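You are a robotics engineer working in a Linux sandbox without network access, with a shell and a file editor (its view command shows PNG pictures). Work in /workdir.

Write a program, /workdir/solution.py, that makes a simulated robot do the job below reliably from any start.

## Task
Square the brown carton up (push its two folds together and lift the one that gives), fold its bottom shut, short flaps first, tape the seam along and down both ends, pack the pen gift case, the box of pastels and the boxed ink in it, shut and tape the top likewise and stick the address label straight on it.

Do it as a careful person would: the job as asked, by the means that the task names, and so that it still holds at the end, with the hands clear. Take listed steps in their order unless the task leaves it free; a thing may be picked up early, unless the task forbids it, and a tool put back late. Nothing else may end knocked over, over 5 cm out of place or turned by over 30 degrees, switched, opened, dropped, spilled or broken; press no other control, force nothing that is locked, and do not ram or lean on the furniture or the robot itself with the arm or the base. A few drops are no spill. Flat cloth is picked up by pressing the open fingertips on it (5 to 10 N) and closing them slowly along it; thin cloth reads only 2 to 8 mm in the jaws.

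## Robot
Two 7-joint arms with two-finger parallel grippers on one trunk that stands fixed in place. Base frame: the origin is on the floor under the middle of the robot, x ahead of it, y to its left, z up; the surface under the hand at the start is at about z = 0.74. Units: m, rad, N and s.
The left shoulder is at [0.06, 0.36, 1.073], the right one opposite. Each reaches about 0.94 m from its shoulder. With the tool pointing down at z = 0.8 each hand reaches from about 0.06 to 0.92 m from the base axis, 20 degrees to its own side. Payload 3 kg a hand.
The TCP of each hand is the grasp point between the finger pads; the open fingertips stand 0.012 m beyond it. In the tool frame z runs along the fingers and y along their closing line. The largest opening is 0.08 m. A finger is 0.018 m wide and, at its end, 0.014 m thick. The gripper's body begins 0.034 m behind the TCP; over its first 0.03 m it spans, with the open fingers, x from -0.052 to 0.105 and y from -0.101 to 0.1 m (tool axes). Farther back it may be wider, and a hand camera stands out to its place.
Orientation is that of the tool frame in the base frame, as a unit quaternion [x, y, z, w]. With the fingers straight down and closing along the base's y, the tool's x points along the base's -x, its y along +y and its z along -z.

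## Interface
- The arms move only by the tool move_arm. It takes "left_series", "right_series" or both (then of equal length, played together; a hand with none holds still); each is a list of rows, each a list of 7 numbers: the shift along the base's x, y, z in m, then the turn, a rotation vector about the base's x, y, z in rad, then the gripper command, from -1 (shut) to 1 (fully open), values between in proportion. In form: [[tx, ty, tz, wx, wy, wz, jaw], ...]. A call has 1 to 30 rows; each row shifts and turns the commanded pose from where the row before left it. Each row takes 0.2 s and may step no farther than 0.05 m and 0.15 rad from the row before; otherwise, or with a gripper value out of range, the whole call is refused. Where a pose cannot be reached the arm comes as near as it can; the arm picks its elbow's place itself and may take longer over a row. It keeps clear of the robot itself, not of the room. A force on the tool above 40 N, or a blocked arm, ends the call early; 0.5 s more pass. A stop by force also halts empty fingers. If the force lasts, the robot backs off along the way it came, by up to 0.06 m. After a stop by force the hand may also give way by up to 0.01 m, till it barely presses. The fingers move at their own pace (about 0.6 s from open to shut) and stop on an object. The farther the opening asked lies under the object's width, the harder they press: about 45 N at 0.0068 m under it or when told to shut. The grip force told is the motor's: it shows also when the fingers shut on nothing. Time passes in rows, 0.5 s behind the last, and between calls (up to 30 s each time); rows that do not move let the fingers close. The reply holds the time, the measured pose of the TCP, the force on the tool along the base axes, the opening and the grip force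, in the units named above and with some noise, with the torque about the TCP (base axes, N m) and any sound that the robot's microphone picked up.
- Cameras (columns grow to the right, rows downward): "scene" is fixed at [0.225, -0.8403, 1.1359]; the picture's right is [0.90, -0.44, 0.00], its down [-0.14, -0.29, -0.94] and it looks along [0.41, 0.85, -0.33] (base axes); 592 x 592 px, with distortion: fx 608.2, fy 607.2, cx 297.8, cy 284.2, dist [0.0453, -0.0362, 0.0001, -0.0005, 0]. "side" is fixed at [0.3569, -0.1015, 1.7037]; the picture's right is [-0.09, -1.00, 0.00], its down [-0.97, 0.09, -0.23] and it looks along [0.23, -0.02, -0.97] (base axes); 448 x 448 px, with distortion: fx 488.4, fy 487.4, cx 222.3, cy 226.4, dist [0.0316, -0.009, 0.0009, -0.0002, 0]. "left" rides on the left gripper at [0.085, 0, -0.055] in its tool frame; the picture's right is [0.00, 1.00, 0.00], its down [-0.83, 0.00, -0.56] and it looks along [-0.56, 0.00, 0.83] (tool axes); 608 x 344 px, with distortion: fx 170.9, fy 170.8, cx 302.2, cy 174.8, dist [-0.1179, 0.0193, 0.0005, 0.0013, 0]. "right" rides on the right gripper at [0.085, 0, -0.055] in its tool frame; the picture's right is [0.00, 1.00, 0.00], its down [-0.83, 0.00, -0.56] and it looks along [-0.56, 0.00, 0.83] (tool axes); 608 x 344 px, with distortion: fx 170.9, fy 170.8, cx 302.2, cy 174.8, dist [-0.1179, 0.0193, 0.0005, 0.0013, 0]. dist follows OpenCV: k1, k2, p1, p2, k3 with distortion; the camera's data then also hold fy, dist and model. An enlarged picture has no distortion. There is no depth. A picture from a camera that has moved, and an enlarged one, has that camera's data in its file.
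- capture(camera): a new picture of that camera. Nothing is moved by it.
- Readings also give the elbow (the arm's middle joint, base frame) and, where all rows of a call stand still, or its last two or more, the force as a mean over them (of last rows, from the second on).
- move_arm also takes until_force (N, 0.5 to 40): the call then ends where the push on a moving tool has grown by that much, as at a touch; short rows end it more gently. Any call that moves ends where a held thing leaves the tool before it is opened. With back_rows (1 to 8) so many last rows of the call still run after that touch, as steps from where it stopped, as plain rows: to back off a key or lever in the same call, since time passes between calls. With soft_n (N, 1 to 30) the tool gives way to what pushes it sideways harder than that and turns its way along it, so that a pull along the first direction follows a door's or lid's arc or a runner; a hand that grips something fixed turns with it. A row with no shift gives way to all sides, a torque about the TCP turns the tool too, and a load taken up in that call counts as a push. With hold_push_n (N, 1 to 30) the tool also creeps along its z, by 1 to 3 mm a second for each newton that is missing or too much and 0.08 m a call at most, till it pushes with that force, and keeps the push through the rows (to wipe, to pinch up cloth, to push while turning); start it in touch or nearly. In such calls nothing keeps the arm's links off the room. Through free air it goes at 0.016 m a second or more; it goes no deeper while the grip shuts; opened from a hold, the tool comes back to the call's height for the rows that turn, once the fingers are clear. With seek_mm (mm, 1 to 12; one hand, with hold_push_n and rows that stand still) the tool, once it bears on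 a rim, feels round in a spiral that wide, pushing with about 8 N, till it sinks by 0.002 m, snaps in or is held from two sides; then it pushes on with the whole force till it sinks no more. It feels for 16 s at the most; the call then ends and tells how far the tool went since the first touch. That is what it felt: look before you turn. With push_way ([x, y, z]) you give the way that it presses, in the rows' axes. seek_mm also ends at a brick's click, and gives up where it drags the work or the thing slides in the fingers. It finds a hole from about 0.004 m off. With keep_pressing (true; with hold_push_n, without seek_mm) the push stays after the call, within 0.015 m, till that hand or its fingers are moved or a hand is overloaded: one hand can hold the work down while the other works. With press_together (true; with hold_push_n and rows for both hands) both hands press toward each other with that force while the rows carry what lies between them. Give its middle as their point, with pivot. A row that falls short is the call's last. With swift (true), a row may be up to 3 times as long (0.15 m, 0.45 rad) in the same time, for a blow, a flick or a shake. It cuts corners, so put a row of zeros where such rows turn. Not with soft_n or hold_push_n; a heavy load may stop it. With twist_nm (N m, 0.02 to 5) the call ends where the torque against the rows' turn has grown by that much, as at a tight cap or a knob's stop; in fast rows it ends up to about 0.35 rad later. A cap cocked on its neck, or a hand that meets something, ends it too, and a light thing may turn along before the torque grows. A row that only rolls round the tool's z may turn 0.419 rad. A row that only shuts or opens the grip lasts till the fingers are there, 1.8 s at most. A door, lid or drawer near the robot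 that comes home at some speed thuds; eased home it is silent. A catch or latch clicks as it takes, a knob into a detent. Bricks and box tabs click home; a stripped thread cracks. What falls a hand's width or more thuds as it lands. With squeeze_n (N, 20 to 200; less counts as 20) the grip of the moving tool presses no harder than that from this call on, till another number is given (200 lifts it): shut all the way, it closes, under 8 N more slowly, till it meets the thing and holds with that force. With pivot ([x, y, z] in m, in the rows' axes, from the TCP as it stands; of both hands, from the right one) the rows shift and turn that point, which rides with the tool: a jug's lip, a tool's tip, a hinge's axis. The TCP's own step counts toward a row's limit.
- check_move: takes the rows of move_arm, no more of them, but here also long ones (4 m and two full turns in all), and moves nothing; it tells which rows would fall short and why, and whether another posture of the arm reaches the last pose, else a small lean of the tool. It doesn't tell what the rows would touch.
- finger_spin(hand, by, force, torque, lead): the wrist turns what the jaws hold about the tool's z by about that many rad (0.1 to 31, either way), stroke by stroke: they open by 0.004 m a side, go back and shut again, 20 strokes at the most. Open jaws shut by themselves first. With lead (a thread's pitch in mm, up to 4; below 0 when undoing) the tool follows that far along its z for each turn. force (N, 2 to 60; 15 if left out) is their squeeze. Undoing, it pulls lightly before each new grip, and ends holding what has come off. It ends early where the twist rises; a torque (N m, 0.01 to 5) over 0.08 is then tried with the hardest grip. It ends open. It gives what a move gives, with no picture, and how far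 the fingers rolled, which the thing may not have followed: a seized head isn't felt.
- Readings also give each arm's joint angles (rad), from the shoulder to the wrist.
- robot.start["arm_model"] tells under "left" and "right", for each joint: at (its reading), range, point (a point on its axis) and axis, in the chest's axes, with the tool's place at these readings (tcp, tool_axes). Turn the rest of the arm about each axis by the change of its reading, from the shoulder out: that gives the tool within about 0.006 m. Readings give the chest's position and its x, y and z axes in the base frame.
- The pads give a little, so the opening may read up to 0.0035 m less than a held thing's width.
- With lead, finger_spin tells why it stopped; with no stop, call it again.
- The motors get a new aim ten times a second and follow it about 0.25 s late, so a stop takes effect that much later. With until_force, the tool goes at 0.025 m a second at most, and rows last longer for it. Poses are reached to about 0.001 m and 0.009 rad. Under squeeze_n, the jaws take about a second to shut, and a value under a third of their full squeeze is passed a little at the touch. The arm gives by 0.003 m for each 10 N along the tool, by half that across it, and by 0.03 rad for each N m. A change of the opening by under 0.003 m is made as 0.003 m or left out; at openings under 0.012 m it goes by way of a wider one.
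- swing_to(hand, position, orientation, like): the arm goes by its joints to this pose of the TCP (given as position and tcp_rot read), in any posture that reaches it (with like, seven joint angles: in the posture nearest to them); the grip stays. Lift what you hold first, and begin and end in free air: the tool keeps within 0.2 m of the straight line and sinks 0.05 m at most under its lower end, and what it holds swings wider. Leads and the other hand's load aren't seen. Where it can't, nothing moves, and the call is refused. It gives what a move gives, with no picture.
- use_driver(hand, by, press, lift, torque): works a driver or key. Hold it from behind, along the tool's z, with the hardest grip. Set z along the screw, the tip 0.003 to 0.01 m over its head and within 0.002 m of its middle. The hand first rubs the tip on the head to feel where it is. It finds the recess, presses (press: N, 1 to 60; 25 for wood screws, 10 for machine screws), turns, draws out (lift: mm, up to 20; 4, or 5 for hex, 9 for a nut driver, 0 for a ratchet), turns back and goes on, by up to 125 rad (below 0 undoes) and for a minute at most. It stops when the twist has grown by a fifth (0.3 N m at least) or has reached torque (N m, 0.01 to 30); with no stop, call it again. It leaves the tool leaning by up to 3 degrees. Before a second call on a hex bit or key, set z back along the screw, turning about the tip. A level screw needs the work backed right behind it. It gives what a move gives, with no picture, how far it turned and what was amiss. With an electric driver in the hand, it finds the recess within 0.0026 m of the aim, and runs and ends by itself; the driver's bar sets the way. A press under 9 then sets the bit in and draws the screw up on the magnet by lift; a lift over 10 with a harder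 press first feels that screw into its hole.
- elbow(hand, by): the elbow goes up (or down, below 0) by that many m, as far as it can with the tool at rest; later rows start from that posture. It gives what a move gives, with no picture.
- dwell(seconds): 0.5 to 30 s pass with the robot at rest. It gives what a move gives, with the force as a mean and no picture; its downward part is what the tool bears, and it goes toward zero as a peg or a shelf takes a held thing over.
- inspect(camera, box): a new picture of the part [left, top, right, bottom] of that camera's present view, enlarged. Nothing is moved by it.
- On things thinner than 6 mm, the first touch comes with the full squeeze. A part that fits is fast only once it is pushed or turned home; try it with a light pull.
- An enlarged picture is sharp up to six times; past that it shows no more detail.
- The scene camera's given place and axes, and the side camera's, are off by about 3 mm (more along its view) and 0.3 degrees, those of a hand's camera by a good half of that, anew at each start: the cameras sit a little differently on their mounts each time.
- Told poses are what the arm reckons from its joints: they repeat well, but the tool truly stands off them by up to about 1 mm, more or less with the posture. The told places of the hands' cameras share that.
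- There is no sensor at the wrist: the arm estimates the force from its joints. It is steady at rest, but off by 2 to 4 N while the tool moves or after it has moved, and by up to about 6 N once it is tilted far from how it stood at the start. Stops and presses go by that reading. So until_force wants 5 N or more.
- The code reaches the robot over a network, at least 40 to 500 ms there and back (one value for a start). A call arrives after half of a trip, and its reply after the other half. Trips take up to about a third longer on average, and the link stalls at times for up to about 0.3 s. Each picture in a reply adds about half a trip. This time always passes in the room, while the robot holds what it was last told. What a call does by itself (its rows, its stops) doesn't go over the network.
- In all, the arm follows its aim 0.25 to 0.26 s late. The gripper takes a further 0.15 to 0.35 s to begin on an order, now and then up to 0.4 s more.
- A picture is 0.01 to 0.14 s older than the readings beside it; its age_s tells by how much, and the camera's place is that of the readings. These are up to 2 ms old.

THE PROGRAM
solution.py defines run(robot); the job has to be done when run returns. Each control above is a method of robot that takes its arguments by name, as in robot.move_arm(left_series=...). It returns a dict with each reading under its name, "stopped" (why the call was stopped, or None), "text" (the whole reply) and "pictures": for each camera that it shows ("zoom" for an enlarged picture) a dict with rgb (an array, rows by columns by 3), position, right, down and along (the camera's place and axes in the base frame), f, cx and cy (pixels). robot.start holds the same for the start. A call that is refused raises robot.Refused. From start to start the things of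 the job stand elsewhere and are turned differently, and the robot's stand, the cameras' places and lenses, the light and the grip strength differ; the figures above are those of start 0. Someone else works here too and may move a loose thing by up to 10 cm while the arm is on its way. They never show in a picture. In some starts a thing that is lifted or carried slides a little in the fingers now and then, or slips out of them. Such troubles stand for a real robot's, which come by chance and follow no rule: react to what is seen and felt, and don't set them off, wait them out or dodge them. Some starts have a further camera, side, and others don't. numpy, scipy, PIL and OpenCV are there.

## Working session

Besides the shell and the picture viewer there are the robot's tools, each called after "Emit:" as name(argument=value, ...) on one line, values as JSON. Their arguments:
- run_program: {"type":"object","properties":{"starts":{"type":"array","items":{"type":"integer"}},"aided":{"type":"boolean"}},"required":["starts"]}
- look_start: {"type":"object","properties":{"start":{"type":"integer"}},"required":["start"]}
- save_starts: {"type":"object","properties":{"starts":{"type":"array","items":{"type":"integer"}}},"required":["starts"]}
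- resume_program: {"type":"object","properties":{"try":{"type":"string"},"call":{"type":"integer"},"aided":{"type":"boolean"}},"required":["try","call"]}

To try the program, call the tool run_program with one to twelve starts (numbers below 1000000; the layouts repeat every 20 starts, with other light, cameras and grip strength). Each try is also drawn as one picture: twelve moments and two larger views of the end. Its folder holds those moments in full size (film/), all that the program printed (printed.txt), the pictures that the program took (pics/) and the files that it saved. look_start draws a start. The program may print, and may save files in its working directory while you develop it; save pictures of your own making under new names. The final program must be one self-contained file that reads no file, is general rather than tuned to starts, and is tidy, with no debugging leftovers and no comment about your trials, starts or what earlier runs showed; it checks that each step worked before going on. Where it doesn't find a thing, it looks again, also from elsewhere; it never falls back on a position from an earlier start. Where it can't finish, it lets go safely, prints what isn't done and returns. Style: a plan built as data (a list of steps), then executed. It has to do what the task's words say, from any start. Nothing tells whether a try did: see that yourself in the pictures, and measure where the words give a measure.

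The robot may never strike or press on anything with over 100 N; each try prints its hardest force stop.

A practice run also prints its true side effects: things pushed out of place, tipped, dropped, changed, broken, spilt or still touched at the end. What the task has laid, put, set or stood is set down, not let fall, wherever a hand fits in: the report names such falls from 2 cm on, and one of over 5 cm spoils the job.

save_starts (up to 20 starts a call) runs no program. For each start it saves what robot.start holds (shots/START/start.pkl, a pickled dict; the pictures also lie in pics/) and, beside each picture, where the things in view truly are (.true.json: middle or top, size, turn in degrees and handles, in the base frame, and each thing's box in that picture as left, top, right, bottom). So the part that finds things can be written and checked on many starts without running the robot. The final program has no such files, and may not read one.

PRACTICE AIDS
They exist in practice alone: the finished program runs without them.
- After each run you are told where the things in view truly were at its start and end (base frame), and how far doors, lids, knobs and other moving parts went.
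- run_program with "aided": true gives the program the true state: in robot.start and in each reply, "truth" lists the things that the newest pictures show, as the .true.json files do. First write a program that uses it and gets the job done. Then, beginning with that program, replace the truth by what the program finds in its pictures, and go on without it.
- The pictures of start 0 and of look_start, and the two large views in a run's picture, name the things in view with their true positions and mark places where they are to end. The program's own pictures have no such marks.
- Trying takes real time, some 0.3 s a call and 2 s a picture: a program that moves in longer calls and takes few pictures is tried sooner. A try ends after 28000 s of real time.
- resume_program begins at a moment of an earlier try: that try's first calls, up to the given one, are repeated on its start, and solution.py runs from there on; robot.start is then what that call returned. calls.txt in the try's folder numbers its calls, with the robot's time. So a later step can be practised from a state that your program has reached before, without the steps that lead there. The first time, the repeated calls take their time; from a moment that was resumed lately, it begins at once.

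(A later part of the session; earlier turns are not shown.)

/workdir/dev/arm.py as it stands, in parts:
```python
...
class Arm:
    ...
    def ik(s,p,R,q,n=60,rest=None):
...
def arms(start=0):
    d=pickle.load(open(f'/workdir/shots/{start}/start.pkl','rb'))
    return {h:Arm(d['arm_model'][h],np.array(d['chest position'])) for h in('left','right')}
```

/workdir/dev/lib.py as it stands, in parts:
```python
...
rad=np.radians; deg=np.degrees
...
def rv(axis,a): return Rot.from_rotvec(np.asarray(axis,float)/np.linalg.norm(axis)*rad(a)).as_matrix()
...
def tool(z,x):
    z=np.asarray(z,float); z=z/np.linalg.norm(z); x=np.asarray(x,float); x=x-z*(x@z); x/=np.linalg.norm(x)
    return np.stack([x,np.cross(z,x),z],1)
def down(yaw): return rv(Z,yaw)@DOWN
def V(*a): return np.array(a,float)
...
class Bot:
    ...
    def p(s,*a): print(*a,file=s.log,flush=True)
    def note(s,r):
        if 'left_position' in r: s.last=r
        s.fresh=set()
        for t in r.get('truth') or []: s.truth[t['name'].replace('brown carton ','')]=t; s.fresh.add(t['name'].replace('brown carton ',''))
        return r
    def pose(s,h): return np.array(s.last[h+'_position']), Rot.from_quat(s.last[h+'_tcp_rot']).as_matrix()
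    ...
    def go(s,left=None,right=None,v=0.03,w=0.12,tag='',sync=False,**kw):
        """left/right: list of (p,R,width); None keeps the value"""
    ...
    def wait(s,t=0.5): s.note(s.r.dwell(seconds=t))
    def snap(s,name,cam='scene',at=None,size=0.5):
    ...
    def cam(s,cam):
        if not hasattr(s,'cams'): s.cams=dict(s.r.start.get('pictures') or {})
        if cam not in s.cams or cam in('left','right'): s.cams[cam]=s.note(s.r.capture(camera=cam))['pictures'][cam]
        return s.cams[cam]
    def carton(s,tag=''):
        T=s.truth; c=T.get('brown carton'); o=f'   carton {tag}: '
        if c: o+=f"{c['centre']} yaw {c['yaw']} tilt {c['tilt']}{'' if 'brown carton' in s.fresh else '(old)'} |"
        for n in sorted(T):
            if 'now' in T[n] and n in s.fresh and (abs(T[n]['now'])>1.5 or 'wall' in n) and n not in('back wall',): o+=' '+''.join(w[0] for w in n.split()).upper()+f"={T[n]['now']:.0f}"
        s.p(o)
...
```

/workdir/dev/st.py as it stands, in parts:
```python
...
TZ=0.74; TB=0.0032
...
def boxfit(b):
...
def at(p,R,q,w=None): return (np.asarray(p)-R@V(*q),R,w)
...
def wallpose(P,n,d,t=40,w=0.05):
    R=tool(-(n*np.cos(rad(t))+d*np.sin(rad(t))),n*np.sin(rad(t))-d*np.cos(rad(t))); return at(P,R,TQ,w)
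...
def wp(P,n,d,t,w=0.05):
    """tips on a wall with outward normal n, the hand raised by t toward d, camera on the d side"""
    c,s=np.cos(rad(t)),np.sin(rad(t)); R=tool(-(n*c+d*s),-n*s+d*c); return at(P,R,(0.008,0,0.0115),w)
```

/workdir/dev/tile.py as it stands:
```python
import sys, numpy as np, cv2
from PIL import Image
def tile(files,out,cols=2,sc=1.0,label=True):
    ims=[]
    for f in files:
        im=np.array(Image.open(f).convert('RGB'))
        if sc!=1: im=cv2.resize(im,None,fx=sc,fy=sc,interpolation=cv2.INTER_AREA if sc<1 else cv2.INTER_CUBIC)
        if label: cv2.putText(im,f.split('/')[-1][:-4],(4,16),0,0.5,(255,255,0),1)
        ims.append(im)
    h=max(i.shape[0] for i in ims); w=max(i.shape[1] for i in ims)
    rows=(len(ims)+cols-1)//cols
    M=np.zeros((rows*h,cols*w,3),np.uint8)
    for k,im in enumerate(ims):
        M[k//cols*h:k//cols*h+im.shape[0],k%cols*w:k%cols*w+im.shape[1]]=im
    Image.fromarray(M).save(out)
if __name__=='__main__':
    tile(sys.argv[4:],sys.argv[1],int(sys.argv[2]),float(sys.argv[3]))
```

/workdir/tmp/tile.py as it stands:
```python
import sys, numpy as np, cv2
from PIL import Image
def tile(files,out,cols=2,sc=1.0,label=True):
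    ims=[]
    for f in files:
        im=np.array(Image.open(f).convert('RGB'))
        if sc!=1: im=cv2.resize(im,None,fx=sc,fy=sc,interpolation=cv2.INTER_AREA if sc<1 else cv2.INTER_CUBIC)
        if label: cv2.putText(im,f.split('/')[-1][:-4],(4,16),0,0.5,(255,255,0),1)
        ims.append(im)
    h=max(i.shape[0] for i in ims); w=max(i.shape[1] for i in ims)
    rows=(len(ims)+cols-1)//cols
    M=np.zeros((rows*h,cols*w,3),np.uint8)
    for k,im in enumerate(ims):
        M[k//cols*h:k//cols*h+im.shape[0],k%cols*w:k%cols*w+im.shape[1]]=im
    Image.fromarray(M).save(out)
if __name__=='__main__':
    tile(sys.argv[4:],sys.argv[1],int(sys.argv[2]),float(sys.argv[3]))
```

Emit:
resume_program(try="025_start15", call=33, aided=true)

```text
start 15: the program ran to its end; ended at 148 s after 33 calls; force stops 0; side effects: none; picture: runs/029_start15/film.png
truly, at the start (base frame, m): brown carton middle [0.477, -0.254, 0.742], turned -92.0 degrees; pen gift case middle [0.391, 0.054, 0.753], turned -81.0 degrees; brown carton inside top [0.435, -0.253, 0.813], turned -92.0 degrees; box of pastels middle [0.493, 0.088, 0.752], turned -50.0 degrees; boxed ink middle [0.499, -0.033, 0.766], turned 167.0 degrees; address label middle [0.676, 0.021, 0.815], turned -76.0 degrees; brown carton back top flap middle [0.555, -0.398, 0.751], turned to 0.0 degrees (shut 90.0, open 0.0); brown carton right top flap middle [0.55, -0.432, 0.744], turned to -0.0 degrees (shut 90.0, open 0.0); brown carton back wall middle [0.471, -0.394, 0.751], turned to 178.0 degrees (shut 90.0, open 0.0); brown carton right wall middle [0.47, -0.429, 0.744], turned to 2.0 degrees (shut 90.0, open 0.0); blue tape gun middle [0.609, -0.6, 0.769], turned 2.0 degrees; label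 feeder middle [0.702, 0.027, 0.777], turned -76.0 degrees; brown carton back bottom flap middle [0.388, -0.391, 0.751], turned to 0.0 degrees (shut 90.0, open 0.0); brown carton right bottom flap middle [0.39, -0.426, 0.744], turned to -0.0 degrees (shut 90.0, open 0.0); brown carton front top flap middle [0.561, -0.258, 0.742], turned to 0.0 degrees (shut 90.0, open 0.0); carton leaflet middle [0.791, -0.285, 0.873], turned -90.0 degrees
truly, at the end (base frame, m): brown carton middle [0.46, -0.377, 0.742], turned -90.0 degrees; pen gift case middle [0.391, 0.054, 0.753], turned -81.0 degrees; brown carton inside top [0.418, -0.377, 0.813], turned -90.0 degrees; box of pastels middle [0.493, 0.088, 0.752], turned -50.0 degrees; boxed ink middle [0.499, -0.033, 0.766], turned 167.0 degrees; address label middle [0.676, 0.021, 0.815], turned -76.0 degrees; brown carton left wall middle [0.46, -0.282, 0.813], turned to 80.1 degrees (shut 90.0, open 0.0); brown carton right wall middle [0.461, -0.496, 0.812], turned to 80.1 degrees (shut 90.0, open 0.0); brown carton left top flap middle [0.539, -0.282, 0.813], turned to 0.0 degrees (shut 90.0, open 0.0); brown carton left bottom flap middle [0.38, -0.283, 0.813], turned to 0.0 degrees (shut 90.0, open 0.0); brown carton right bottom flap middle [0.381, -0.496, 0.812], turned to -0.0 degrees (shut 90.0, open 0.0); brown carton right top flap middle [0.541, -0.495, 0.812], turned to -0.0 degrees (shut 90.0, open 0.0); brown carton back wall middle [0.46, -0.401, 0.883], turned to 99.9 degrees (shut 90.0, open 0.0); brown carton back bottom flap middle [0.376, -0.402, 0.883], turned to 0.0 degrees (shut 90.0, open 0.0); brown carton back top flap middle [0.544, -0.401, 0.883], turned to 0.0 degrees (shut 90.0, open 0.0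); brown carton front top flap middle [0.544, -0.377, 0.742], turned to 0.1 degrees (shut 90.0, open 0.0)
truly, parts that move: brown carton back top flap turns from 90 (shut) to 0 (open) degrees: 0 at the start, 0 to 0 on the way, 0 at the end; brown carton right top flap turns from 90 (shut) to 0 (open) degrees: -0 at the start, -0 to -0 on the way, -0 at the end; brown carton back wall turns from 90 (shut) to 0 (open) degrees: 178 at the start, 86.7 to 178 on the way, 99.9 at the end; brown carton right wall turns from 90 (shut) to 0 (open) degrees: 2 at the start, 2 to 93.3 on the way, 80.1 at the end; brown carton back bottom flap turns from 90 (shut) to 0 (open) degrees: 0 at the start, 0 to 0 on the way, 0 at the end; brown carton right bottom flap turns from 90 (shut) to 0 (open) degrees: -0 at the start, -0 to -0 on the way, -0 at the end; brown carton front top flap turns from 90 (shut) to 0 (open) degrees: 0 at the start, 0 to 0.1 on the way, 0.1 at the end; brown carton left wall turns from 90 (shut) to 0 (open) degrees: 91.4 at the start, 80.1 to 93.3 on the way, 80.1 at the end
```

```bash
cd /workdir; dev/see
```

```text
/workdir/runs/029_start15
   box M[ 0.46  -0.404  0.814] a[ 0. -1. -0.] b[ 0. -0.  1.] th91.4 1e-06
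[80]  |L 450,-148,1000 e0,2,0 0d F0,1,-2 |R 450,-618,1000 e0,2,0 0d F-1,1,-2
[87]  |L 457,-251,938 e-2,1,0 0d F-3,0,-2 |R 460,-556,935 e0,2,0 0d F0,2,-2
[90]  |L 458,-280,858 e-1,1,0 0d F-1,0,-3
[93] x20 |R 461,-537,856 e1,1,0 0d F-1,1,-3
[96] clamp |R 461,-524,855 e0,0,0 0d F-1,2,-4 STOP row 10 (right hand): F changed by as much as was
g -0.002284446774426847
[98] hold |R 460,-521,856 e0,-4,1 0d F0,-6,-3
[99] lift |R 460,-520,867 e0,-3,0 0d F-1,-5,-1
   box M[ 0.46  -0.4    0.813] a[ 0.01 -1.    0.  ] b[0. 0. 1.] th93.2 2e-06
[102] down |R 460,-521,856 e0,-4,1 0d F1,-5,-3
[104] open |R 461,-542,856 e0,-1,0 0d F0,1,-2
[105] x10 |R 461,-538,853 e0,-1,0 0d F0,3,-3
[108] clamp |R 460,-522,853 e0,0,0 0d F1,2,-3 STOP row 11 (right hand): F changed by as much as was
g -0.0037601830331952615
[110] hold |R 461,-518,853 e0,-4,0 0d F0,-7,-4
[112] lift |R 461,-518,865 e1,-3,0 0d F0,-5,-4
   box M[ 0.461 -0.399  0.819] a[ 0.01 -1.    0.06] b[-0.    0.06  1.  ] th90.3 2e-06
[114] down |R 461,-518,853 e0,-4,0 0d F1,-6,-3
[116] open |R 461,-540,853 e1,0,0 0d F1,2,-2
[117] x0 |R 461,-536,850 e1,0,0 0d F2,2,-3
[121] clamp |R 461,-518,851 e0,0,0 0d F0,1,-3 STOP row 12 (right hand): F changed by as much as was
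g -0.006542234468905625
[122] hold |R 460,-515,851 e0,-4,0 0d F0,-6,0
[124] lift |R 461,-515,862 e0,-4,-1 0d F2,-4,-4
   box M[ 0.46  -0.394  0.819] a[ 0.   -1.    0.05] b[-0.    0.05  1.  ] th86.8 3e-06
[126] down |R 461,-515,851 e0,-4,0 0d F2,-5,-3
[129] open |R 460,-540,851 e0,-1,0 0d F1,3,-2
[133]  |R 460,-551,1012 e0,-2,-1 0d F1,2,-3
[136] pad35 |R 461,-513,893 e0,-2,0 0d F1,0,-2
[140] clamp |R 461,-491,893 e0,-4,0 0d F1,-3,-3
g -0.011999999999999907
[141] hold |R 461,-487,894 e1,-7,0 1d F1,-10,-4
[143] lift |R 460,-487,905 e0,-7,0 1d F1,-10,-3
   box M[ 0.46  -0.389  0.82 ] a[ 0.   -1.    0.06] b[0.   0.06 1.  ] th81.5 3e-06
[146] down |R 460,-487,894 e0,-7,0 1d F0,-9,-3
[148] open |R 460,-517,892 e-1,-3,-1 0d F0,1,-2
```

```bash
cd /workdir; for r in runs/00[2-9]* runs/01[0-5]*; do echo $r $(ls $r | grep '^s[0-9].*png' | tr '\n' ' '); done; cat runs/015*/solution.py; cut -c1-200 runs/015*/log.txt
```

```text
runs/002_start9
runs/003_start1
runs/003_start14
runs/003_start5
runs/003_start6
runs/004_start9
runs/005_start9 s01_hover.png s02_down.png s03_in.png s04_arc.png
runs/006_start9 s01_foldR.png s02_edge.png s03_down.png s04_in.png
runs/007_start9 s01_in.png
runs/008_start13 s01_in.png
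runs/009_start13 s01_L.png s02_R.png
runs/010_start13
runs/011_start13
runs/012_start13 s01_arc.png s02_rel.png
runs/013_start13 s01_gun.png s02_before.png s03_touch.png s04_pulled.png s05_pulled.png
runs/014_start13 s01_touch.png s02_pulled.png s03_touch.png s04_pulled.png
runs/015_start13 s01_pulled.png s02_pulled.png s03_pulled.png s04_end.png
import sys; sys.path.insert(0,'/workdir/dev')
from lib import *
def run(robot):
    b=Bot(robot); b.cam('scene')
    C=V(0.524,-0.314,0.742); a=rad(-65); u=V(np.cos(a),np.sin(a),0); v=np.cross(Z,u)
    pt=V(0.055,0,0); Rt=DOWN
    def gun(r,lean):
        Rg=rv(np.cross(Z,v),-lean)@Gf(-Z,v); return (V(*r)+Rg@(pt-ROLLER),Rg@Rt)
    b.go(left=(V(.45,.15,1.0),DOWN))
    P=C-0.035*u+0.03*v
    for F,lean in ((8,0),(20,0),(14,25)):
        b.go(right=[gun(P+0.07*Z,lean)],tag='lean')
        b.go(right=gun(P+0.03*Z,lean),v=0.02,tag='near')
        b.go(right=gun(P-0.01*Z,lean),v=0.003,until_force=6,tag='touch')
        b.go(right=(b.cmd['right'][0]-0.00035*F*Z,),tag='press'); b.wait(1)
        for i in range(3):
            b.go(right=(b.cmd['right'][0]-0.02*v,),v=0.005,tag='pull'); b.carton()
        b.snap('pulled',at=P+0.02*Z-0.03*v,size=0.25)
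        b.go(right=(b.cmd['right'][0]+0.03*Z,),v=0.005,tag='up')
    b.snap('end',at=P+0.02*Z-0.03*v,size=0.25)
[22]  | L [0.45  0.149 0.999] e[ 0.3 -0.8 -1. ] 0.1d F[-3.   0.7  0.4] o40.1/0
[24] lean | R [ 0.57  -0.254  0.991] e[-0.4 -0.   0.4] 0.3d F[-1.3 -0.7 -4.7] o22.1/30
[25] near | R [ 0.57  -0.254  0.951] e[-0.2  0.2 -0.1] 0.2d F[-1.3 -1.3 -2.9] o22.1/30
[27] touch | R [ 0.57  -0.254  0.94 ] e[0. 0. 0.] 0.0d F[-1.3 -1.1 -2.4] o22.1/30 STOP row 6 (right hand): F changed by as much as was 
[27] press | R [ 0.57  -0.254  0.94 ] e[0.  0.5 2.7] 0.3d F[-0.4 -0.8  6.6] o22.1/30
[30] pull | R [ 0.553 -0.261  0.94 ] e[0.8 1.4 2.8] 0.2d F[-0.1  0.   4.7] o22.1/29
   carton : [0.525, -0.314, 0.742] yaw -65.0 tilt 0 | LW=2
[32] pull | R [ 0.535 -0.27   0.94 ] e[0.6 0.8 2.7] 0.2d F[-0.9  0.9  4.5] o22.1/30
   carton : [0.525, -0.314, 0.742] yaw -65.0 tilt 0 | LW=2 RW=2
[33] pull | R [ 0.517 -0.278  0.94 ] e[1.  1.2 2.6] 0.3d F[0.3 0.9 4.2] o22.1/30
   carton : [0.525, -0.314, 0.742] yaw -65.0 tilt 0 | LW=2 RW=2
[35] up | R [ 0.515 -0.279  0.968] e[-0.7  0.2 -0.1] 0.3d F[-0.9  0.2 -4.9] o22.1/31
[36] lean | R [ 0.57  -0.253  0.991] e[-0.2  0.7 -0.1] 0.2d F[-1.2 -1.1 -3.4] o22.1/30
[37] near | R [ 0.57  -0.254  0.95 ] e[-0.4  0.2 -0.5] 0.0d F[-1.9 -0.5 -1.6] o22.1/31
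[39] touch | R [ 0.57  -0.254  0.94 ] e[0. 0. 0.] 0.0d F[-2.7 -0.3 -1.9] o22.1/30 STOP row 6 (right hand): F changed by as much as was 
[40] press | R [ 0.571 -0.252  0.94 ] e[1.  1.6 7. ] 0.5d F[-1.6  0.3 15.7] o22.1/30
[43] pull | R [ 0.553 -0.26   0.94 ] e[0.9 2.  7.1] 0.3d F[-0.3  1.9 16.3] o22.1/30
   carton : [0.525, -0.314, 0.742] yaw -65.0 tilt 0 | LW=2
[44] pull | R [ 0.535 -0.268  0.94 ] e[1.1 2.4 6.9] 0.2d F[ 0.6  0.7 16.8] o22.1/30
   carton : [0.525, -0.314, 0.742] yaw -65.0 tilt 0 | LW=2 RW=2
[45] pull | R [ 0.517 -0.277  0.94 ] e[1.2 2.6 6.9] 0.2d F[ 0.2  0.8 17.3] o22.1/30
   carton : [0.525, -0.314, 0.742] yaw -65.0 tilt 0 | LW=2 RW=2
[47] up | R [ 0.516 -0.279  0.964] e[0.4 0.1 0.3] 0.0d F[-1.4 -0.3 -3.4] o22.1/30
[49] lean | R [ 0.499 -0.287  0.99 ] e[0.5 0.6 0.3] 0.7d F[-1.6 -0.2 -4.4] o22.1/30
[50] near | R [ 0.499 -0.287  0.95 ] e[0.4 0.5 0. ] 0.4d F[-2.3 -0.6 -1.8] o22.1/30
[52] touch | R [ 0.499 -0.287  0.938] e[0. 0. 0.] 0.0d F[-0.8 -1.  -2.1] o22.1/30 STOP row 7 (right hand): F changed by as much as was 
[52] press | R [ 0.499 -0.286  0.937] e[0.1 0.7 4. ] 0.9d F[-2.1 -1.7  9.8] o22.1/30
[55] pull | R [ 0.482 -0.294  0.936] e[1.2 0.9 3.2] 1.6d F[0.3 0.4 8.8] o22.1/30
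   carton : [0.525, -0.314, 0.742] yaw -65.0 tilt 0 | LW=2 RW=2
[57] pull | R [ 0.464 -0.303  0.936] e[1.2 1.1 3.1] 1.7d F[ 0.1 -0.9  9.4] o22.1/30
   carton : [0.525, -0.314, 0.742] yaw -65.0 tilt 0 | LW=2
[58] pull | R [ 0.445 -0.311  0.936] e[1.2 1.2 3.1] 1.8d F[ 0.  -0.4 11.4] o22.1/30
   carton : [0.525, -0.314, 0.742] yaw -65.0 tilt 0 | LW=2 RW=2
[60] up | R [ 0.444 -0.312  0.963] e[0.1 0.1 0.2] 0.2d F[-1.2 -0.9 -4.2] o22.1/30
```

```bash
cd /workdir; python3 dev/tile.py tmp/v.png 4 0.75 runs/013_start13/s01_gun.png runs/013_start13/s02_before.png runs/014_start13/s01_touch.png runs/015_start13/s03_pulled.png; grep -l -i "leaflet" runs/00[2-4]*/solution.py; ls runs/002_start9 runs/002_start9/pics runs/004_start9/pics | head -40
```

```text
runs/002_start9:
calls.txt
carton.png
feeder.png
film
film.png
gun.png
leaf.png
leaf1.png
leaf2.png
leaf3.png
leaf4.png
pics
printed.txt
solution.py

runs/002_start9/pics:
000_left.json
000_left.png
000_right.json
000_right.png
000_scene.json
000_scene.png
000_side.json
000_side.png
001_zoom.json
001_zoom.png
002_zoom.json
002_zoom.png
003_zoom.json
003_zoom.png
004_zoom.json
004_zoom.png
005_zoom.json
005_zoom.png
006_zoom.json
006_zoom.png
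007_zoom.json
007_zoom.png
008_zoom.json
```

View /workdir/tmp/v.png

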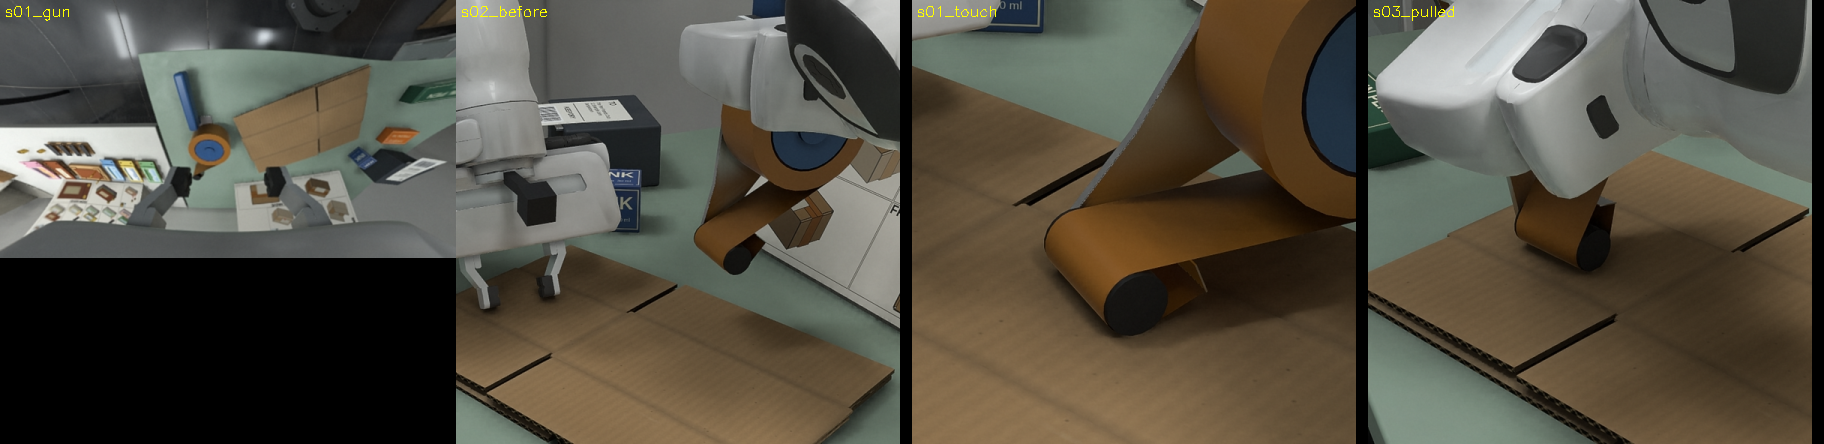

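```bash
cd /workdir; cat >> dev/st.py <<'EOF'
def flip2(b,off,roll0,shut=0,sgn=-1,N=7,to=None,t=0,w=0.025):
    """off: clamp axis (v,z) from the middle; roll0: camera's angle from up, + toward far"""
    B=boxfit(b); u=B.a*np.sign(-B.a[1]); u[2]=0; u/=np.linalg.norm(u); v=np.cross(Z,u); M=B.M
    half=lambda w:abs(w@B.b)*0.0732+(0.118 if w@B.c<0 or not shut else 0.052)*abs(w@B.c)
    d0=rv(u,-roll0)@Z
    def P(gl,gr,ang=0,M1=M):
        Q=rv(u,sgn*ang); A=M1+Q@(off[0]*v+off[1]*Z)
        return dict(left=wallpose(A-(0.1082+gl)*u,-u,Z,42,0.0),right=at(A+(0.1082+gr)*u,tool(-u,Q@d0),(0,0,0.012),w))
    b.go(**P(0.03,0.03,0,M+0.12*Z),tag='near'); b.go(**P(0.012,0.012),v=0.015)
    b.go(**P(-0.01,-0.01),v=0.002,until_force=6,tag='clamp')
    gl,gr=[(b.cmd[h][0]-P(0,0)[h][0])@u*s for h,s in(('left',-1),('right',1))]; b.p('g',gl,gr); gl-=0.00045*N; gr-=0.00045*N
    b.go(**P(gl,gr),v=0.002,tag='hold')
    lift=lambda ang:V(M[0],M[1],TZ+half(rv(u,sgn*ang).T@(-Z)))
    b.go(**P(gl,gr,0,M+0.02*Z),v=0.005,tag='lift'); b.cam('left'); boxfit(b)
    if to is not None:
        M=V(to[0],to[1],M[2]); b.go(**P(gl,gr,0,M+0.02*Z),v=0.01,tag='shift')
    for a0 in(0,45):
        ways=[P(gl,gr,a,lift(a)+0.02*Z) for a in np.arange(5,46,5)+a0]
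        b.go(left=[x['left'] for x in ways],right=[x['right'] for x in ways],v=0.02,w=0.11,tag='turn'); b.snap('turn',at=M+0.05*Z,size=0.6); B1=boxfit(b)
        if abs(B1.M[2]-lift(a0+45)[2]-0.02)>0.02: raise Abort
    b.go(**P(gl,gr,90,lift(90)),v=0.004,tag='down')
    b.go(**P(0.02,0.02,90,lift(90)),v=0.005,tag='open'); b.go(**P(0.05,0.05,90,lift(90)+0.15*Z),tag='up'); b.snap('down',at=M+0.05*Z,size=0.6); boxfit(b)
EOF
cat > solution.py <<'EOF'
import sys; sys.path.insert(0,'/workdir/dev')
from st import *
@guard
def run(b):
    b.go(right=(V(0.45,-0.62,1.0),down(90)))
    flip2(b,(-0.018,0.04),-20,to=(0.46,-0.32))
EOF
```

```text
(no output)
```

Emit:
resume_program(try="025_start15", call=33, aided=true)

```text
start 15: the program ran to its end; ended at 101 s after 12 calls; force stops 0; side effects: none; picture: runs/030_start15/film.png
truly, at the start (base frame, m): brown carton middle [0.477, -0.254, 0.742], turned -92.0 degrees; pen gift case middle [0.391, 0.054, 0.753], turned -81.0 degrees; brown carton inside top [0.435, -0.253, 0.813], turned -92.0 degrees; box of pastels middle [0.493, 0.088, 0.752], turned -50.0 degrees; boxed ink middle [0.499, -0.033, 0.766], turned 167.0 degrees; address label middle [0.676, 0.021, 0.815], turned -76.0 degrees; brown carton back top flap middle [0.555, -0.398, 0.751], turned to 0.0 degrees (shut 90.0, open 0.0); brown carton right top flap middle [0.55, -0.432, 0.744], turned to -0.0 degrees (shut 90.0, open 0.0); brown carton back wall middle [0.471, -0.394, 0.751], turned to 178.0 degrees (shut 90.0, open 0.0); brown carton right wall middle [0.47, -0.429, 0.744], turned to 2.0 degrees (shut 90.0, open 0.0); blue tape gun middle [0.609, -0.6, 0.769], turned 2.0 degrees; label feeder middle [0.702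, 0.027, 0.777], turned -76.0 degrees; brown carton back bottom flap middle [0.388, -0.391, 0.751], turned to 0.0 degrees (shut 90.0, open 0.0); brown carton right bottom flap middle [0.39, -0.426, 0.744], turned to -0.0 degrees (shut 90.0, open 0.0); brown carton front top flap middle [0.561, -0.258, 0.742], turned to 0.0 degrees (shut 90.0, open 0.0); carton leaflet middle [0.791, -0.285, 0.873], turned -90.0 degrees
truly, at the end (base frame, m): brown carton middle [0.46, -0.29, 0.742], turned -88.0 degrees; pen gift case middle [0.391, 0.054, 0.753], turned -81.0 degrees; brown carton inside top [0.418, -0.292, 0.813], turned -88.0 degrees; box of pastels middle [0.493, 0.088, 0.752], turned -50.0 degrees; address label middle [0.676, 0.021, 0.815], turned -76.0 degrees; brown carton left wall middle [0.456, -0.196, 0.813], turned to 79.3 degrees (shut 90.0, open 0.0); brown carton right wall middle [0.465, -0.409, 0.812], turned to 79.3 degrees (shut 90.0, open 0.0); brown carton back wall middle [0.461, -0.316, 0.883], turned to 100.7 degrees (shut 90.0, open 0.0); brown carton left top flap middle [0.536, -0.193, 0.813], turned to -0.0 degrees (shut 90.0, open 0.0); brown carton back top flap middle [0.545, -0.312, 0.883], turned to 0.0 degrees (shut 90.0, open 0.0); brown carton right top flap middle [0.545, -0.406, 0.812], turned to -0.0 degrees (shut 90.0, open 0.0); brown carton right bottom flap middle [0.385, -0.413, 0.812], turned to -0.0 degrees (shut 90.0, open 0.0); brown carton left bottom flap middle [0.376, -0.199, 0.813], turned to 0.0 degrees (shut 90.0, open 0.0); brown carton back bottom flap middle [0.377, -0.319, 0.883], turned to 0.0 degrees (shut 90.0, open 0.0); brown carton front top flap middle [0.544, -0.286, 0.742], turned to 0.5 degrees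 (shut 90.0, open 0.0); brown carton front bottom flap middle [0.376, -0.293, 0.742], turned to 0.2 degrees (shut 90.0, open 0.0)
truly, parts that move: brown carton back top flap turns from 90 (shut) to 0 (open) degrees: 0 at the start, 0 to 0 on the way, 0 at the end; brown carton right top flap turns from 90 (shut) to 0 (open) degrees: -0 at the start, -0 to -0 on the way, -0 at the end; brown carton back wall turns from 90 (shut) to 0 (open) degrees: 178 at the start, 88.6 to 178 on the way, 100.7 at the end; brown carton right wall turns from 90 (shut) to 0 (open) degrees: 2 at the start, 2 to 91.4 on the way, 79.3 at the end; brown carton back bottom flap turns from 90 (shut) to 0 (open) degrees: 0 at the start, 0 to 0 on the way, 0 at the end; brown carton right bottom flap turns from 90 (shut) to 0 (open) degrees: -0 at the start, -0 to -0 on the way, -0 at the end; brown carton front top flap turns from 90 (shut) to 0 (open) degrees: 0 at the start, 0 to 0.5 on the way, 0.5 at the end; brown carton left wall turns from 90 (shut) to 0 (open) degrees: 91.4 at the start, 79.3 to 91.4 on the way, 79.3 at the end
```

```bash
cd /workdir; dev/see
```

```text
/workdir/runs/030_start15
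[79]  |R 450,-620,999 e0,0,-1 0d F-2,2,-2
   box M[ 0.46  -0.404  0.814] a[ 0. -1. -0.] b[ 0. -0.  1.] th91.4 1e-06
[86] near |L 440,-252,977 e-1,2,1 0d F-1,-1,-2 o0.0/30 |R 443,-555,975 e1,0,1 0d F0,2,-3
[88]  |L 441,-270,857 e-1,1,2 0d F-1,-1,-2 o0.0/30 |R 443,-537,855 e1,0,1 0d F0,1,-3
[91] clamp |L 441,-281,856 e0,0,0 0d F-1,2,-2 o0.0/30 |R 443,-526,855 e0,0,0 0d F1,1,-4 STOP row 8 (left hand): F changed by as much as was a
g 0.002314322230362229 0.0010685894188148413
[92] hold |L 441,-282,856 e0,2,1 0d F1,8,-2 o0.0/30 |R 442,-526,855 e0,-4,1 0d F0,-5,0
[94] lift |L 441,-282,876 e0,2,1 0d F-1,7,-3 o0.0/30 |R 442,-526,874 e0,-3,0 0d F1,-5,-3
   box M[ 0.46  -0.405  0.823] a[ 0.   -1.    0.09] b[-0.    0.09  1.  ] th84.0 3e-06
[97] shift |L 441,-198,877 e0,2,1 0d F-1,5,-1 o0.0/31 |R 443,-441,874 e0,-3,0 0d F1,-4,-4
[100] turn |L 474,-200,938 e-1,0,1 0d F-1,0,-1 o0.0/30 |R 476,-438,936 e0,0,0 0d F0,2,-4
   box M[ 0.461 -0.303  0.813] a[ 0.04 -1.   -0.  ] b[-0. -0.  1.] th79.3 2e-06
ABORT
```

```bash
cd /workdir; cat > tmp/ik1.py <<'EOF'
import sys; sys.path.insert(0,'/workdir/dev')
from lib import *; from arm import *
A=arms(15)
for h in A:
    p,R,P,ax=A[h].fk(A[h].q0); print(h,A[h].q0,'\n',P.round(3),'\n',ax.round(2),p)
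def sols(a,p,R,n=150):
    rng=np.random.default_rng(0); out=[]
    for i in range(n):
        q=rng.uniform(a.lim[:,0],a.lim[:,1])
        for it in range(40):
            x,Rx,P,ax=a.fk(q); e=np.r_[p-x,0.3*Rot.from_matrix(R@Rx.T).as_rotvec()]
            if np.linalg.norm(e)<1e-3: out.append((q,P)); break
            J=np.vstack([np.cross(ax,x-P).T,0.3*ax.T]); dq=J.T@np.linalg.solve(J@J.T+1e-4*np.eye(6),e); dq*=min(1,0.5/np.abs(dq).max()); q=np.clip(q+dq,a.lim[:,0],a.lim[:,1])
    return out
S=sols(A['left'],V(0.45,-0.21,0.83),tool(-Y,Z))
S=[s for s in S if s[0][1]>0 and abs(s[0][0])<2]
for q,P in sorted(S,key=lambda s:-s[1][5][2])[::2]: print(q.round(2),'elbow',P[3].round(2),'j6',P[5].round(2))
EOF
python3 tmp/ik1.py
```

```text
left [ 0.5178 -0.0908  0.0765  2.2523  0.008   0.9797  0.5892] 
 [[0.06  0.36  1.073]
 [0.06  0.36  1.073]
 [0.035 0.374 1.388]
 [0.103 0.328 1.395]
 [0.406 0.125 1.25 ]
 [0.406 0.125 1.25 ]
 [0.48  0.076 1.143]] 
 [[ 0.    0.   -1.  ]
 [ 0.49  0.87  0.  ]
 [ 0.08 -0.04 -1.  ]
 [ 0.56  0.83  0.01]
 [-0.69  0.46  0.56]
 [ 0.56  0.83  0.  ]
 [-0.   -0.    1.  ]] [0.4795 0.076  1.0427]
right [-0.1607 -0.1641  0.0021  2.27    0.0003  1.0367 -0.1595] 
 [[ 0.06  -0.36   1.073]
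 [ 0.06  -0.36   1.073]
 [ 0.009 -0.352  1.385]
 [ 0.09  -0.364  1.398]
 [ 0.457 -0.423  1.273]
 [ 0.457 -0.423  1.273]
 [ 0.544 -0.437  1.166]] 
 [[ 0.    0.    1.  ]
 [ 0.16  0.99  0.  ]
 [-0.16  0.03  0.99]
 [ 0.16  0.99 -0.  ]
 [ 0.85 -0.14 -0.51]
 [ 0.16  0.99  0.  ]
 [-0.    0.   -1.  ]] [ 0.544  -0.4373  1.0664]
[-0.29  1.73  1.34  1.84  1.42  0.18 -0.06] elbow [0.38 0.37 1.  ] j6 [ 0.46 -0.    0.92]
[-0.26  1.61  1.26  1.83  1.54  0.29 -0.08] elbow [0.38 0.36 1.04] j6 [ 0.46 -0.    0.92]
[-0.24  1.56  1.23  1.83  1.58  0.33 -0.08] elbow [0.39 0.36 1.05] j6 [ 0.46 -0.    0.92]
[0.25 0.94 0.58 1.88 2.06 0.98 0.11] elbow [0.34 0.24 1.2 ] j6 [ 0.44 -0.    0.92]
[0.02 1.11 0.85 1.86 1.91 0.77 0.02] elbow [0.37 0.29 1.16] j6 [ 0.45 -0.    0.92]
[0.36 0.88 0.45 1.89 2.12 1.06 0.15] elbow [0.32 0.22 1.22] j6 [ 0.44 -0.    0.92]
[0.69 0.81 0.1  1.92 2.27 1.24 0.27] elbow [0.27 0.17 1.23] j6 [ 0.43 -0.    0.91]
[ 0.92  0.81 -0.14  1.94  2.37  1.35  0.35] elbow [0.24 0.14 1.23] j6 [ 0.42 -0.    0.91]
[ 1.02  0.82 -0.24  1.94  2.42  1.39  0.39] elbow [0.23 0.13 1.23] j6 [ 0.42 -0.    0.91]
[ 1.13  0.84 -0.36  1.95  2.48  1.44  0.44] elbow [0.21 0.11 1.23] j6 [ 0.41 -0.    0.91]
[ 1.4   0.95 -0.63  1.98  2.65  1.55  0.58] elbow [0.16 0.08 1.2 ] j6 [ 0.4 -0.   0.9]
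[ 1.47  0.99 -0.69  1.98  2.7   1.58  0.63] elbow [0.14 0.07 1.19] j6 [ 0.4 -0.   0.9]
[ 1.6   1.11 -0.82  1.99  2.83  1.64  0.74] elbow [0.11 0.05 1.16] j6 [ 0.39 -0.    0.9 ]
[ 1.64  1.14 -0.85  1.99  2.86  1.65  0.77] elbow [0.1  0.05 1.16] j6 [ 0.39 -0.    0.89]
[ 1.64  1.14 -0.85  1.99  2.86  1.65  0.77] elbow [0.1  0.05 1.16] j6 [ 0.39 -0.    0.89]
[ 1.99  1.7  -1.16  1.99 -2.86  1.65  1.26] elbow [0.   0.05 1.  ] j6 [ 0.37 -0.    0.86]
[ 1.99  1.7  -1.16  1.99 -2.86  1.65  1.26] elbow [0.   0.05 1.  ] j6 [ 0.37 -0.    0.86]
[ 1.99  1.7  -1.16  1.99 -2.86  1.65  1.26] elbow [0.   0.05 1.  ] j6 [ 0.37 -0.    0.86]
```

```bash
cd /workdir; cat >> dev/st.py <<'EOF'
from arm import Arm, arms
ARMS=arms(15)
def swing(b,h,pose,seed):
    p,R=pose[:2]; q,e,m=ARMS[h].ik(p,R,seed); b.p('swing',h,q.round(2),f'{e:.3f} {m:.2f}')
    b.note(b.r.swing_to(hand=h,position=[float(x) for x in p],orientation=[float(x) for x in Rot.from_matrix(R).as_quat()],like=[float(x) for x in q]))
    b.cmd[h]=b.pose(h); b.p('   got',np.round(b.last[h+'_joint angles'],2),b.last['stopped'])
def joints(b): b.p('   q',*[np.round(b.last[h+'_joint angles'],2) for h in('left','right')])
QL=V(0.69,0.81,0.1,1.92,2.27,1.24,0.27); QR=V(-0.3,0.4,-0.5,2.2,1.2,1.7,0.3)
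def flip3(b,off,roll0,shut=0,sgn=-1,N=6,to=None,t=0,w=0.03,enter=False):
    B=boxfit(b); u=B.a*np.sign(-B.a[1]); u[2]=0; u/=np.linalg.norm(u); v=np.cross(Z,u); M=B.M
    half=lambda w:abs(w@B.b)*0.0732+(0.118 if w@B.c<0 or not shut else 0.052)*abs(w@B.c)
    d0=rv(u,-roll0)@Z
    def P(g,ang=0,M1=M):
        Q=rv(u,sgn*ang); A=M1+Q@(off[0]*v+off[1]*Z)
        return {h:wp(A+s*(0.1082+g)*u,s*u,Q@d0,t,w) for h,s in(('left',-1),('right',1))}
    if enter:
        top=P(0.04,0,V(M[0],M[1],0.98)); swing(b,'left',top['left'],QL); swing(b,'right',top['right'],QR)
    b.go(**P(0.03,0,M+0.12*Z),tag='near'); b.go(**P(0.012),v=0.015); joints(b)
    b.go(**P(-0.01),v=0.002,until_force=6,tag='clamp')
    g=np.mean([(b.cmd[h][0]-P(0)[h][0])@u*s for h,s in(('left',-1),('right',1))]); b.p('g',g); g-=0.00045*N
    b.go(**P(g),v=0.002,tag='hold')
    lift=lambda ang:V(M[0],M[1],TZ+half(rv(u,sgn*ang).T@(-Z)))
    b.go(**P(g,0,M+0.02*Z),v=0.005,tag='lift'); b.cam('left'); boxfit(b)
    if to is not None:
        M=V(to[0],to[1],M[2]); b.go(**P(g,0,M+0.02*Z),v=0.01,tag='shift')
    for a0 in(0,45):
        ways=[P(g,a,lift(a)+0.02*Z) for a in np.arange(5,46,5)+a0]
        b.go(left=[x['left'] for x in ways],right=[x['right'] for x in ways],v=0.02,w=0.11,tag='turn'); b.snap('turn',at=M+0.05*Z,size=0.6); B1=boxfit(b)
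        if abs(B1.M[2]-lift(a0+45)[2]-0.02)>0.02: raise Abort
    b.go(**P(g,90,lift(90)),v=0.004,tag='down'); joints(b)
    b.go(**P(0.02,90,lift(90)),v=0.005,tag='open'); b.go(**P(0.05,90,lift(90)+0.15*Z),tag='up'); b.snap('down',at=M+0.05*Z,size=0.6); boxfit(b)
EOF
cat > solution.py <<'EOF'
import sys; sys.path.insert(0,'/workdir/dev')
from st import *
@guard
def run(b):
    flip3(b,(-0.018,0.04),-20,to=(0.46,-0.32),enter=True)
EOF
```

```text
(no output)
```

Emit:
resume_program(try="025_start15", call=33, aided=true)

```text
start 15: the program ran to its end; ended at 114 s after 18 calls; force stops 0; side effects: none; picture: runs/031_start15/film.png
truly, at the start (base frame, m): brown carton middle [0.477, -0.254, 0.742], turned -92.0 degrees; pen gift case middle [0.391, 0.054, 0.753], turned -81.0 degrees; brown carton inside top [0.435, -0.253, 0.813], turned -92.0 degrees; box of pastels middle [0.493, 0.088, 0.752], turned -50.0 degrees; boxed ink middle [0.499, -0.033, 0.766], turned 167.0 degrees; address label middle [0.676, 0.021, 0.815], turned -76.0 degrees; brown carton back top flap middle [0.555, -0.398, 0.751], turned to 0.0 degrees (shut 90.0, open 0.0); brown carton right top flap middle [0.55, -0.432, 0.744], turned to -0.0 degrees (shut 90.0, open 0.0); brown carton back wall middle [0.471, -0.394, 0.751], turned to 178.0 degrees (shut 90.0, open 0.0); brown carton right wall middle [0.47, -0.429, 0.744], turned to 2.0 degrees (shut 90.0, open 0.0); blue tape gun middle [0.609, -0.6, 0.769], turned 2.0 degrees; label feeder middle [0.702, 0.027, 0.777], turned -76.0 degrees; brown carton back bottom flap middle [0.388, -0.391, 0.751], turned to 0.0 degrees (shut 90.0, open 0.0); brown carton right bottom flap middle [0.39, -0.426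, 0.744], turned to -0.0 degrees (shut 90.0, open 0.0); brown carton front top flap middle [0.561, -0.258, 0.742], turned to 0.0 degrees (shut 90.0, open 0.0); carton leaflet middle [0.791, -0.285, 0.873], turned -90.0 degrees
truly, at the end (base frame, m): brown carton middle [0.387, -0.321, 0.859], turned -90.0 degrees; pen gift case middle [0.391, 0.054, 0.753], turned -81.0 degrees; brown carton inside top [0.459, -0.32, 0.901], turned -90.0 degrees; box of pastels middle [0.493, 0.088, 0.752], turned -50.0 degrees; boxed ink middle [0.498, -0.029, 0.766], turned 168.0 degrees; address label middle [0.676, 0.021, 0.815], turned -76.0 degrees; brown carton left bottom flap middle [0.458, -0.213, 0.939], turned to 0.0 degrees (shut 90.0, open 0.0); brown carton right bottom flap middle [0.46, -0.427, 0.939], turned to -0.0 degrees (shut 90.0, open 0.0); brown carton left wall middle [0.458, -0.213, 0.859], turned to 89.8 degrees (shut 90.0, open 0.0); brown carton right wall middle [0.46, -0.427, 0.859], turned to 89.8 degrees (shut 90.0, open 0.0); brown carton back bottom flap middle [0.531, -0.32, 0.943], turned to 0.0 degrees (shut 90.0, open 0.0); brown carton front bottom flap middle [0.387, -0.321, 0.943], turned to 0.1 degrees (shut 90.0, open 0.0); brown carton back wall middle [0.531, -0.32, 0.859], turned to 90.2 degrees (shut 90.0, open 0.0); brown carton left top flap middle [0.458, -0.213, 0.779], turned to 0.0 degrees (shut 90.0, open 0.0); brown carton right top flap middle [0.46, -0.427, 0.779], turned to -0.0 degrees (shut 90.0, open 0.0); brown carton back top flap middle [0.531, -0.32, 0.775], turned to -0.0 degrees (shut 90.0, open 0.0)
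truly, parts that move: brown carton back top flap turns from 90 (shut) to 0 (open) degrees: 0 at the start, 0 to 0 on the way, -0 at the end; brown carton right top flap turns from 90 (shut) to 0 (open) degrees: -0 at the start, -0 to -0 on the way, -0 at the end; brown carton back wall turns from 90 (shut) to 0 (open) degrees: 178 at the start, 88.6 to 178 on the way, 90.2 at the end; brown carton right wall turns from 90 (shut) to 0 (open) degrees: 2 at the start, 2 to 91.4 on the way, 89.8 at the end; brown carton back bottom flap turns from 90 (shut) to 0 (open) degrees: 0 at the start, 0 to 0 on the way, 0 at the end; brown carton right bottom flap turns from 90 (shut) to 0 (open) degrees: -0 at the start, -0 to -0 on the way, -0 at the end; brown carton front top flap turns from 90 (shut) to 0 (open) degrees: 0 at the start, 0 to 0.1 on the way, 0.1 at the end; brown carton left wall turns from 90 (shut) to 0 (open) degrees: 91.4 at the start, 89.2 to 91.4 on the way, 89.8 at the end
```

```bash
cd /workdir; dev/see
```

```text
/workdir/runs/031_start15
   box M[ 0.46  -0.404  0.814] a[ 0. -1. -0.] b[ 0. -0.  1.] th91.4 1e-06
swing left [0.75 0.44 0.13 1.98 2.28 1.01 0.14] 0.000 0.59
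   got [0.73 0.44 0.15 1.98 2.27 1.01 0.14] None
swing right [-0.71  0.48 -0.19  1.93  0.88  2.17  0.13] 0.000 0.96
   got [-0.7   0.48 -0.19  1.93  0.87  2.17  0.13] None
[89] near |L 443,-255,966 e-1,0,0 0d F-2,-2,-2 |R 446,-554,966 e1,0,0 0d F0,2,-2
[91]  |L 443,-273,847 e-1,0,1 0d F-2,-2,-2 |R 446,-536,847 e0,0,1 0d F1,2,-3
   q [ 0.76  0.85  0.13  1.77  2.33  1.12 -0.05] [-0.68  0.8  -0.14  1.89  0.86  1.97 -0.08]
[94] clamp |L 444,-284,847 e0,0,0 0d F-2,-2,-3 |R 446,-525,846 e0,0,0 0d F0,1,-3 STOP row 8 (left hand): F changed by as much as was a
g 0.001203691017794389
[95] hold |L 444,-284,847 e0,3,0 0d F-3,4,1 |R 445,-526,847 e-1,-3,0 0d F0,-3,-3
[97] lift |L 443,-284,863 e-1,3,-3 0d F-1,3,-3 |R 445,-525,866 e-1,-3,0 0d F1,-3,-4
   box M[ 0.459 -0.405  0.832] a[ 0.   -1.    0.01] b[-0.    0.01  1.  ] th89.4 2e-06
[100] shift |L 443,-199,864 e-1,3,-2 0d F-4,4,-3 |R 445,-441,866 e0,-3,0 0d F2,-4,-4
[103] turn |L 471,-199,927 e-1,3,-2 0d F-2,5,-2 |R 472,-441,928 e-1,-3,0 1d F2,-3,-4
   box M[ 0.459 -0.32   0.894] a[ 0.   -1.    0.01] b[0.71 0.01 0.7 ] th89.5 2e-06
[106] turn |L 492,-199,892 e0,3,-2 0d F-1,4,-3 |R 492,-441,893 e-1,-3,0 1d F1,-3,-4
   box M[ 0.459 -0.32   0.877] a[ 0.01 -1.    0.01] b[1.   0.01 0.  ] th90.0 3e-06
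[109] down |L 492,-200,874 e0,2,1 0d F0,3,2 |R 492,-441,874 e-1,-3,1 0d F0,-5,-1
   q [0.49 0.76 0.26 1.88 2.14 1.13 1.54] [-0.44  0.67 -0.2   2.04  1.06  1.9   1.53]
[111] open |L 492,-180,874 e0,0,0 0d F-1,-3,-2 |R 492,-459,873 e-1,0,0 0d F1,3,-5
[113] up |L 492,-151,1023 e0,-1,0 0d F-2,-1,-1 |R 493,-490,1023 e-1,0,0 0d F1,2,-3
   box M[ 0.459 -0.32   0.859] a[ 0.01 -1.   -0.  ] b[1.   0.01 0.  ] th89.8 2e-06
```

```bash
cd /workdir; tail -2 runs/031_start15/calls.txt; cat >> dev/st.py <<'EOF'
QDL=V(0.9,0.6,0,1.6,0,1.0,0.9); QDR=V(0,0,0,2.2,0,1.0,0)
def upframe(b):
    B=boxfit(b); u=B.a*np.sign(-B.a[1]); u[2]=0; u/=np.linalg.norm(u); return B.M,u,np.cross(Z,u)
def shortp(M,u,v,phi,r=None,dv=-0.035,up=0):
    r=r or np.interp(phi,[0,90,135],[0.06,0.047,0.038]); c,s=np.cos(rad(phi)),np.sin(rad(phi)); out={}
    for h,sg in(('left',-1),('right',1)):
        P=M+sg*0.1066*u+0.0445*Z+r*(c*Z-sg*s*u)+0.0096*(sg*c*u+s*Z)+dv*v+up*Z
        out[h]=(P+sg*0.047*u+0.005*Z,tool(-Z,-v),0.08)
    return out
def both(ps): return {h:[p[h] for p in ps] for h in ps[0]}
EOF
cat > solution.py <<'EOF'
import sys; sys.path.insert(0,'/workdir/dev')
from st import *
@guard
def run(b):
    M,u,v=upframe(b); P=lambda *a,**k:shortp(M,u,v,*a,**k)
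    top=P(-15,up=0.08); swing(b,'left',top['left'],QDL); swing(b,'right',top['right'],QDR)
    b.go(**top); b.go(**P(-12),v=0.02,tag='beside')
    for a0,a1 in((0,50),(0,90),(30,115),(40,135)):
        b.go(**both([P(a) for a in np.arange(a0,a1+1,5)]),v=0.01,tag=f'to{a1}'); b.snap(f'to{a1}',at=M+0.08*Z,size=0.4); b.carton()
        b.go(**both([P(a) for a in np.arange(a1,-1,-10)]),v=0.01,tag='back'); b.carton()
    b.wait(10); b.snap('rest',at=M+0.08*Z,size=0.4); b.carton()
EOF
```

```text
50 112.8 s move_arm
51 113.2 s inspect
```

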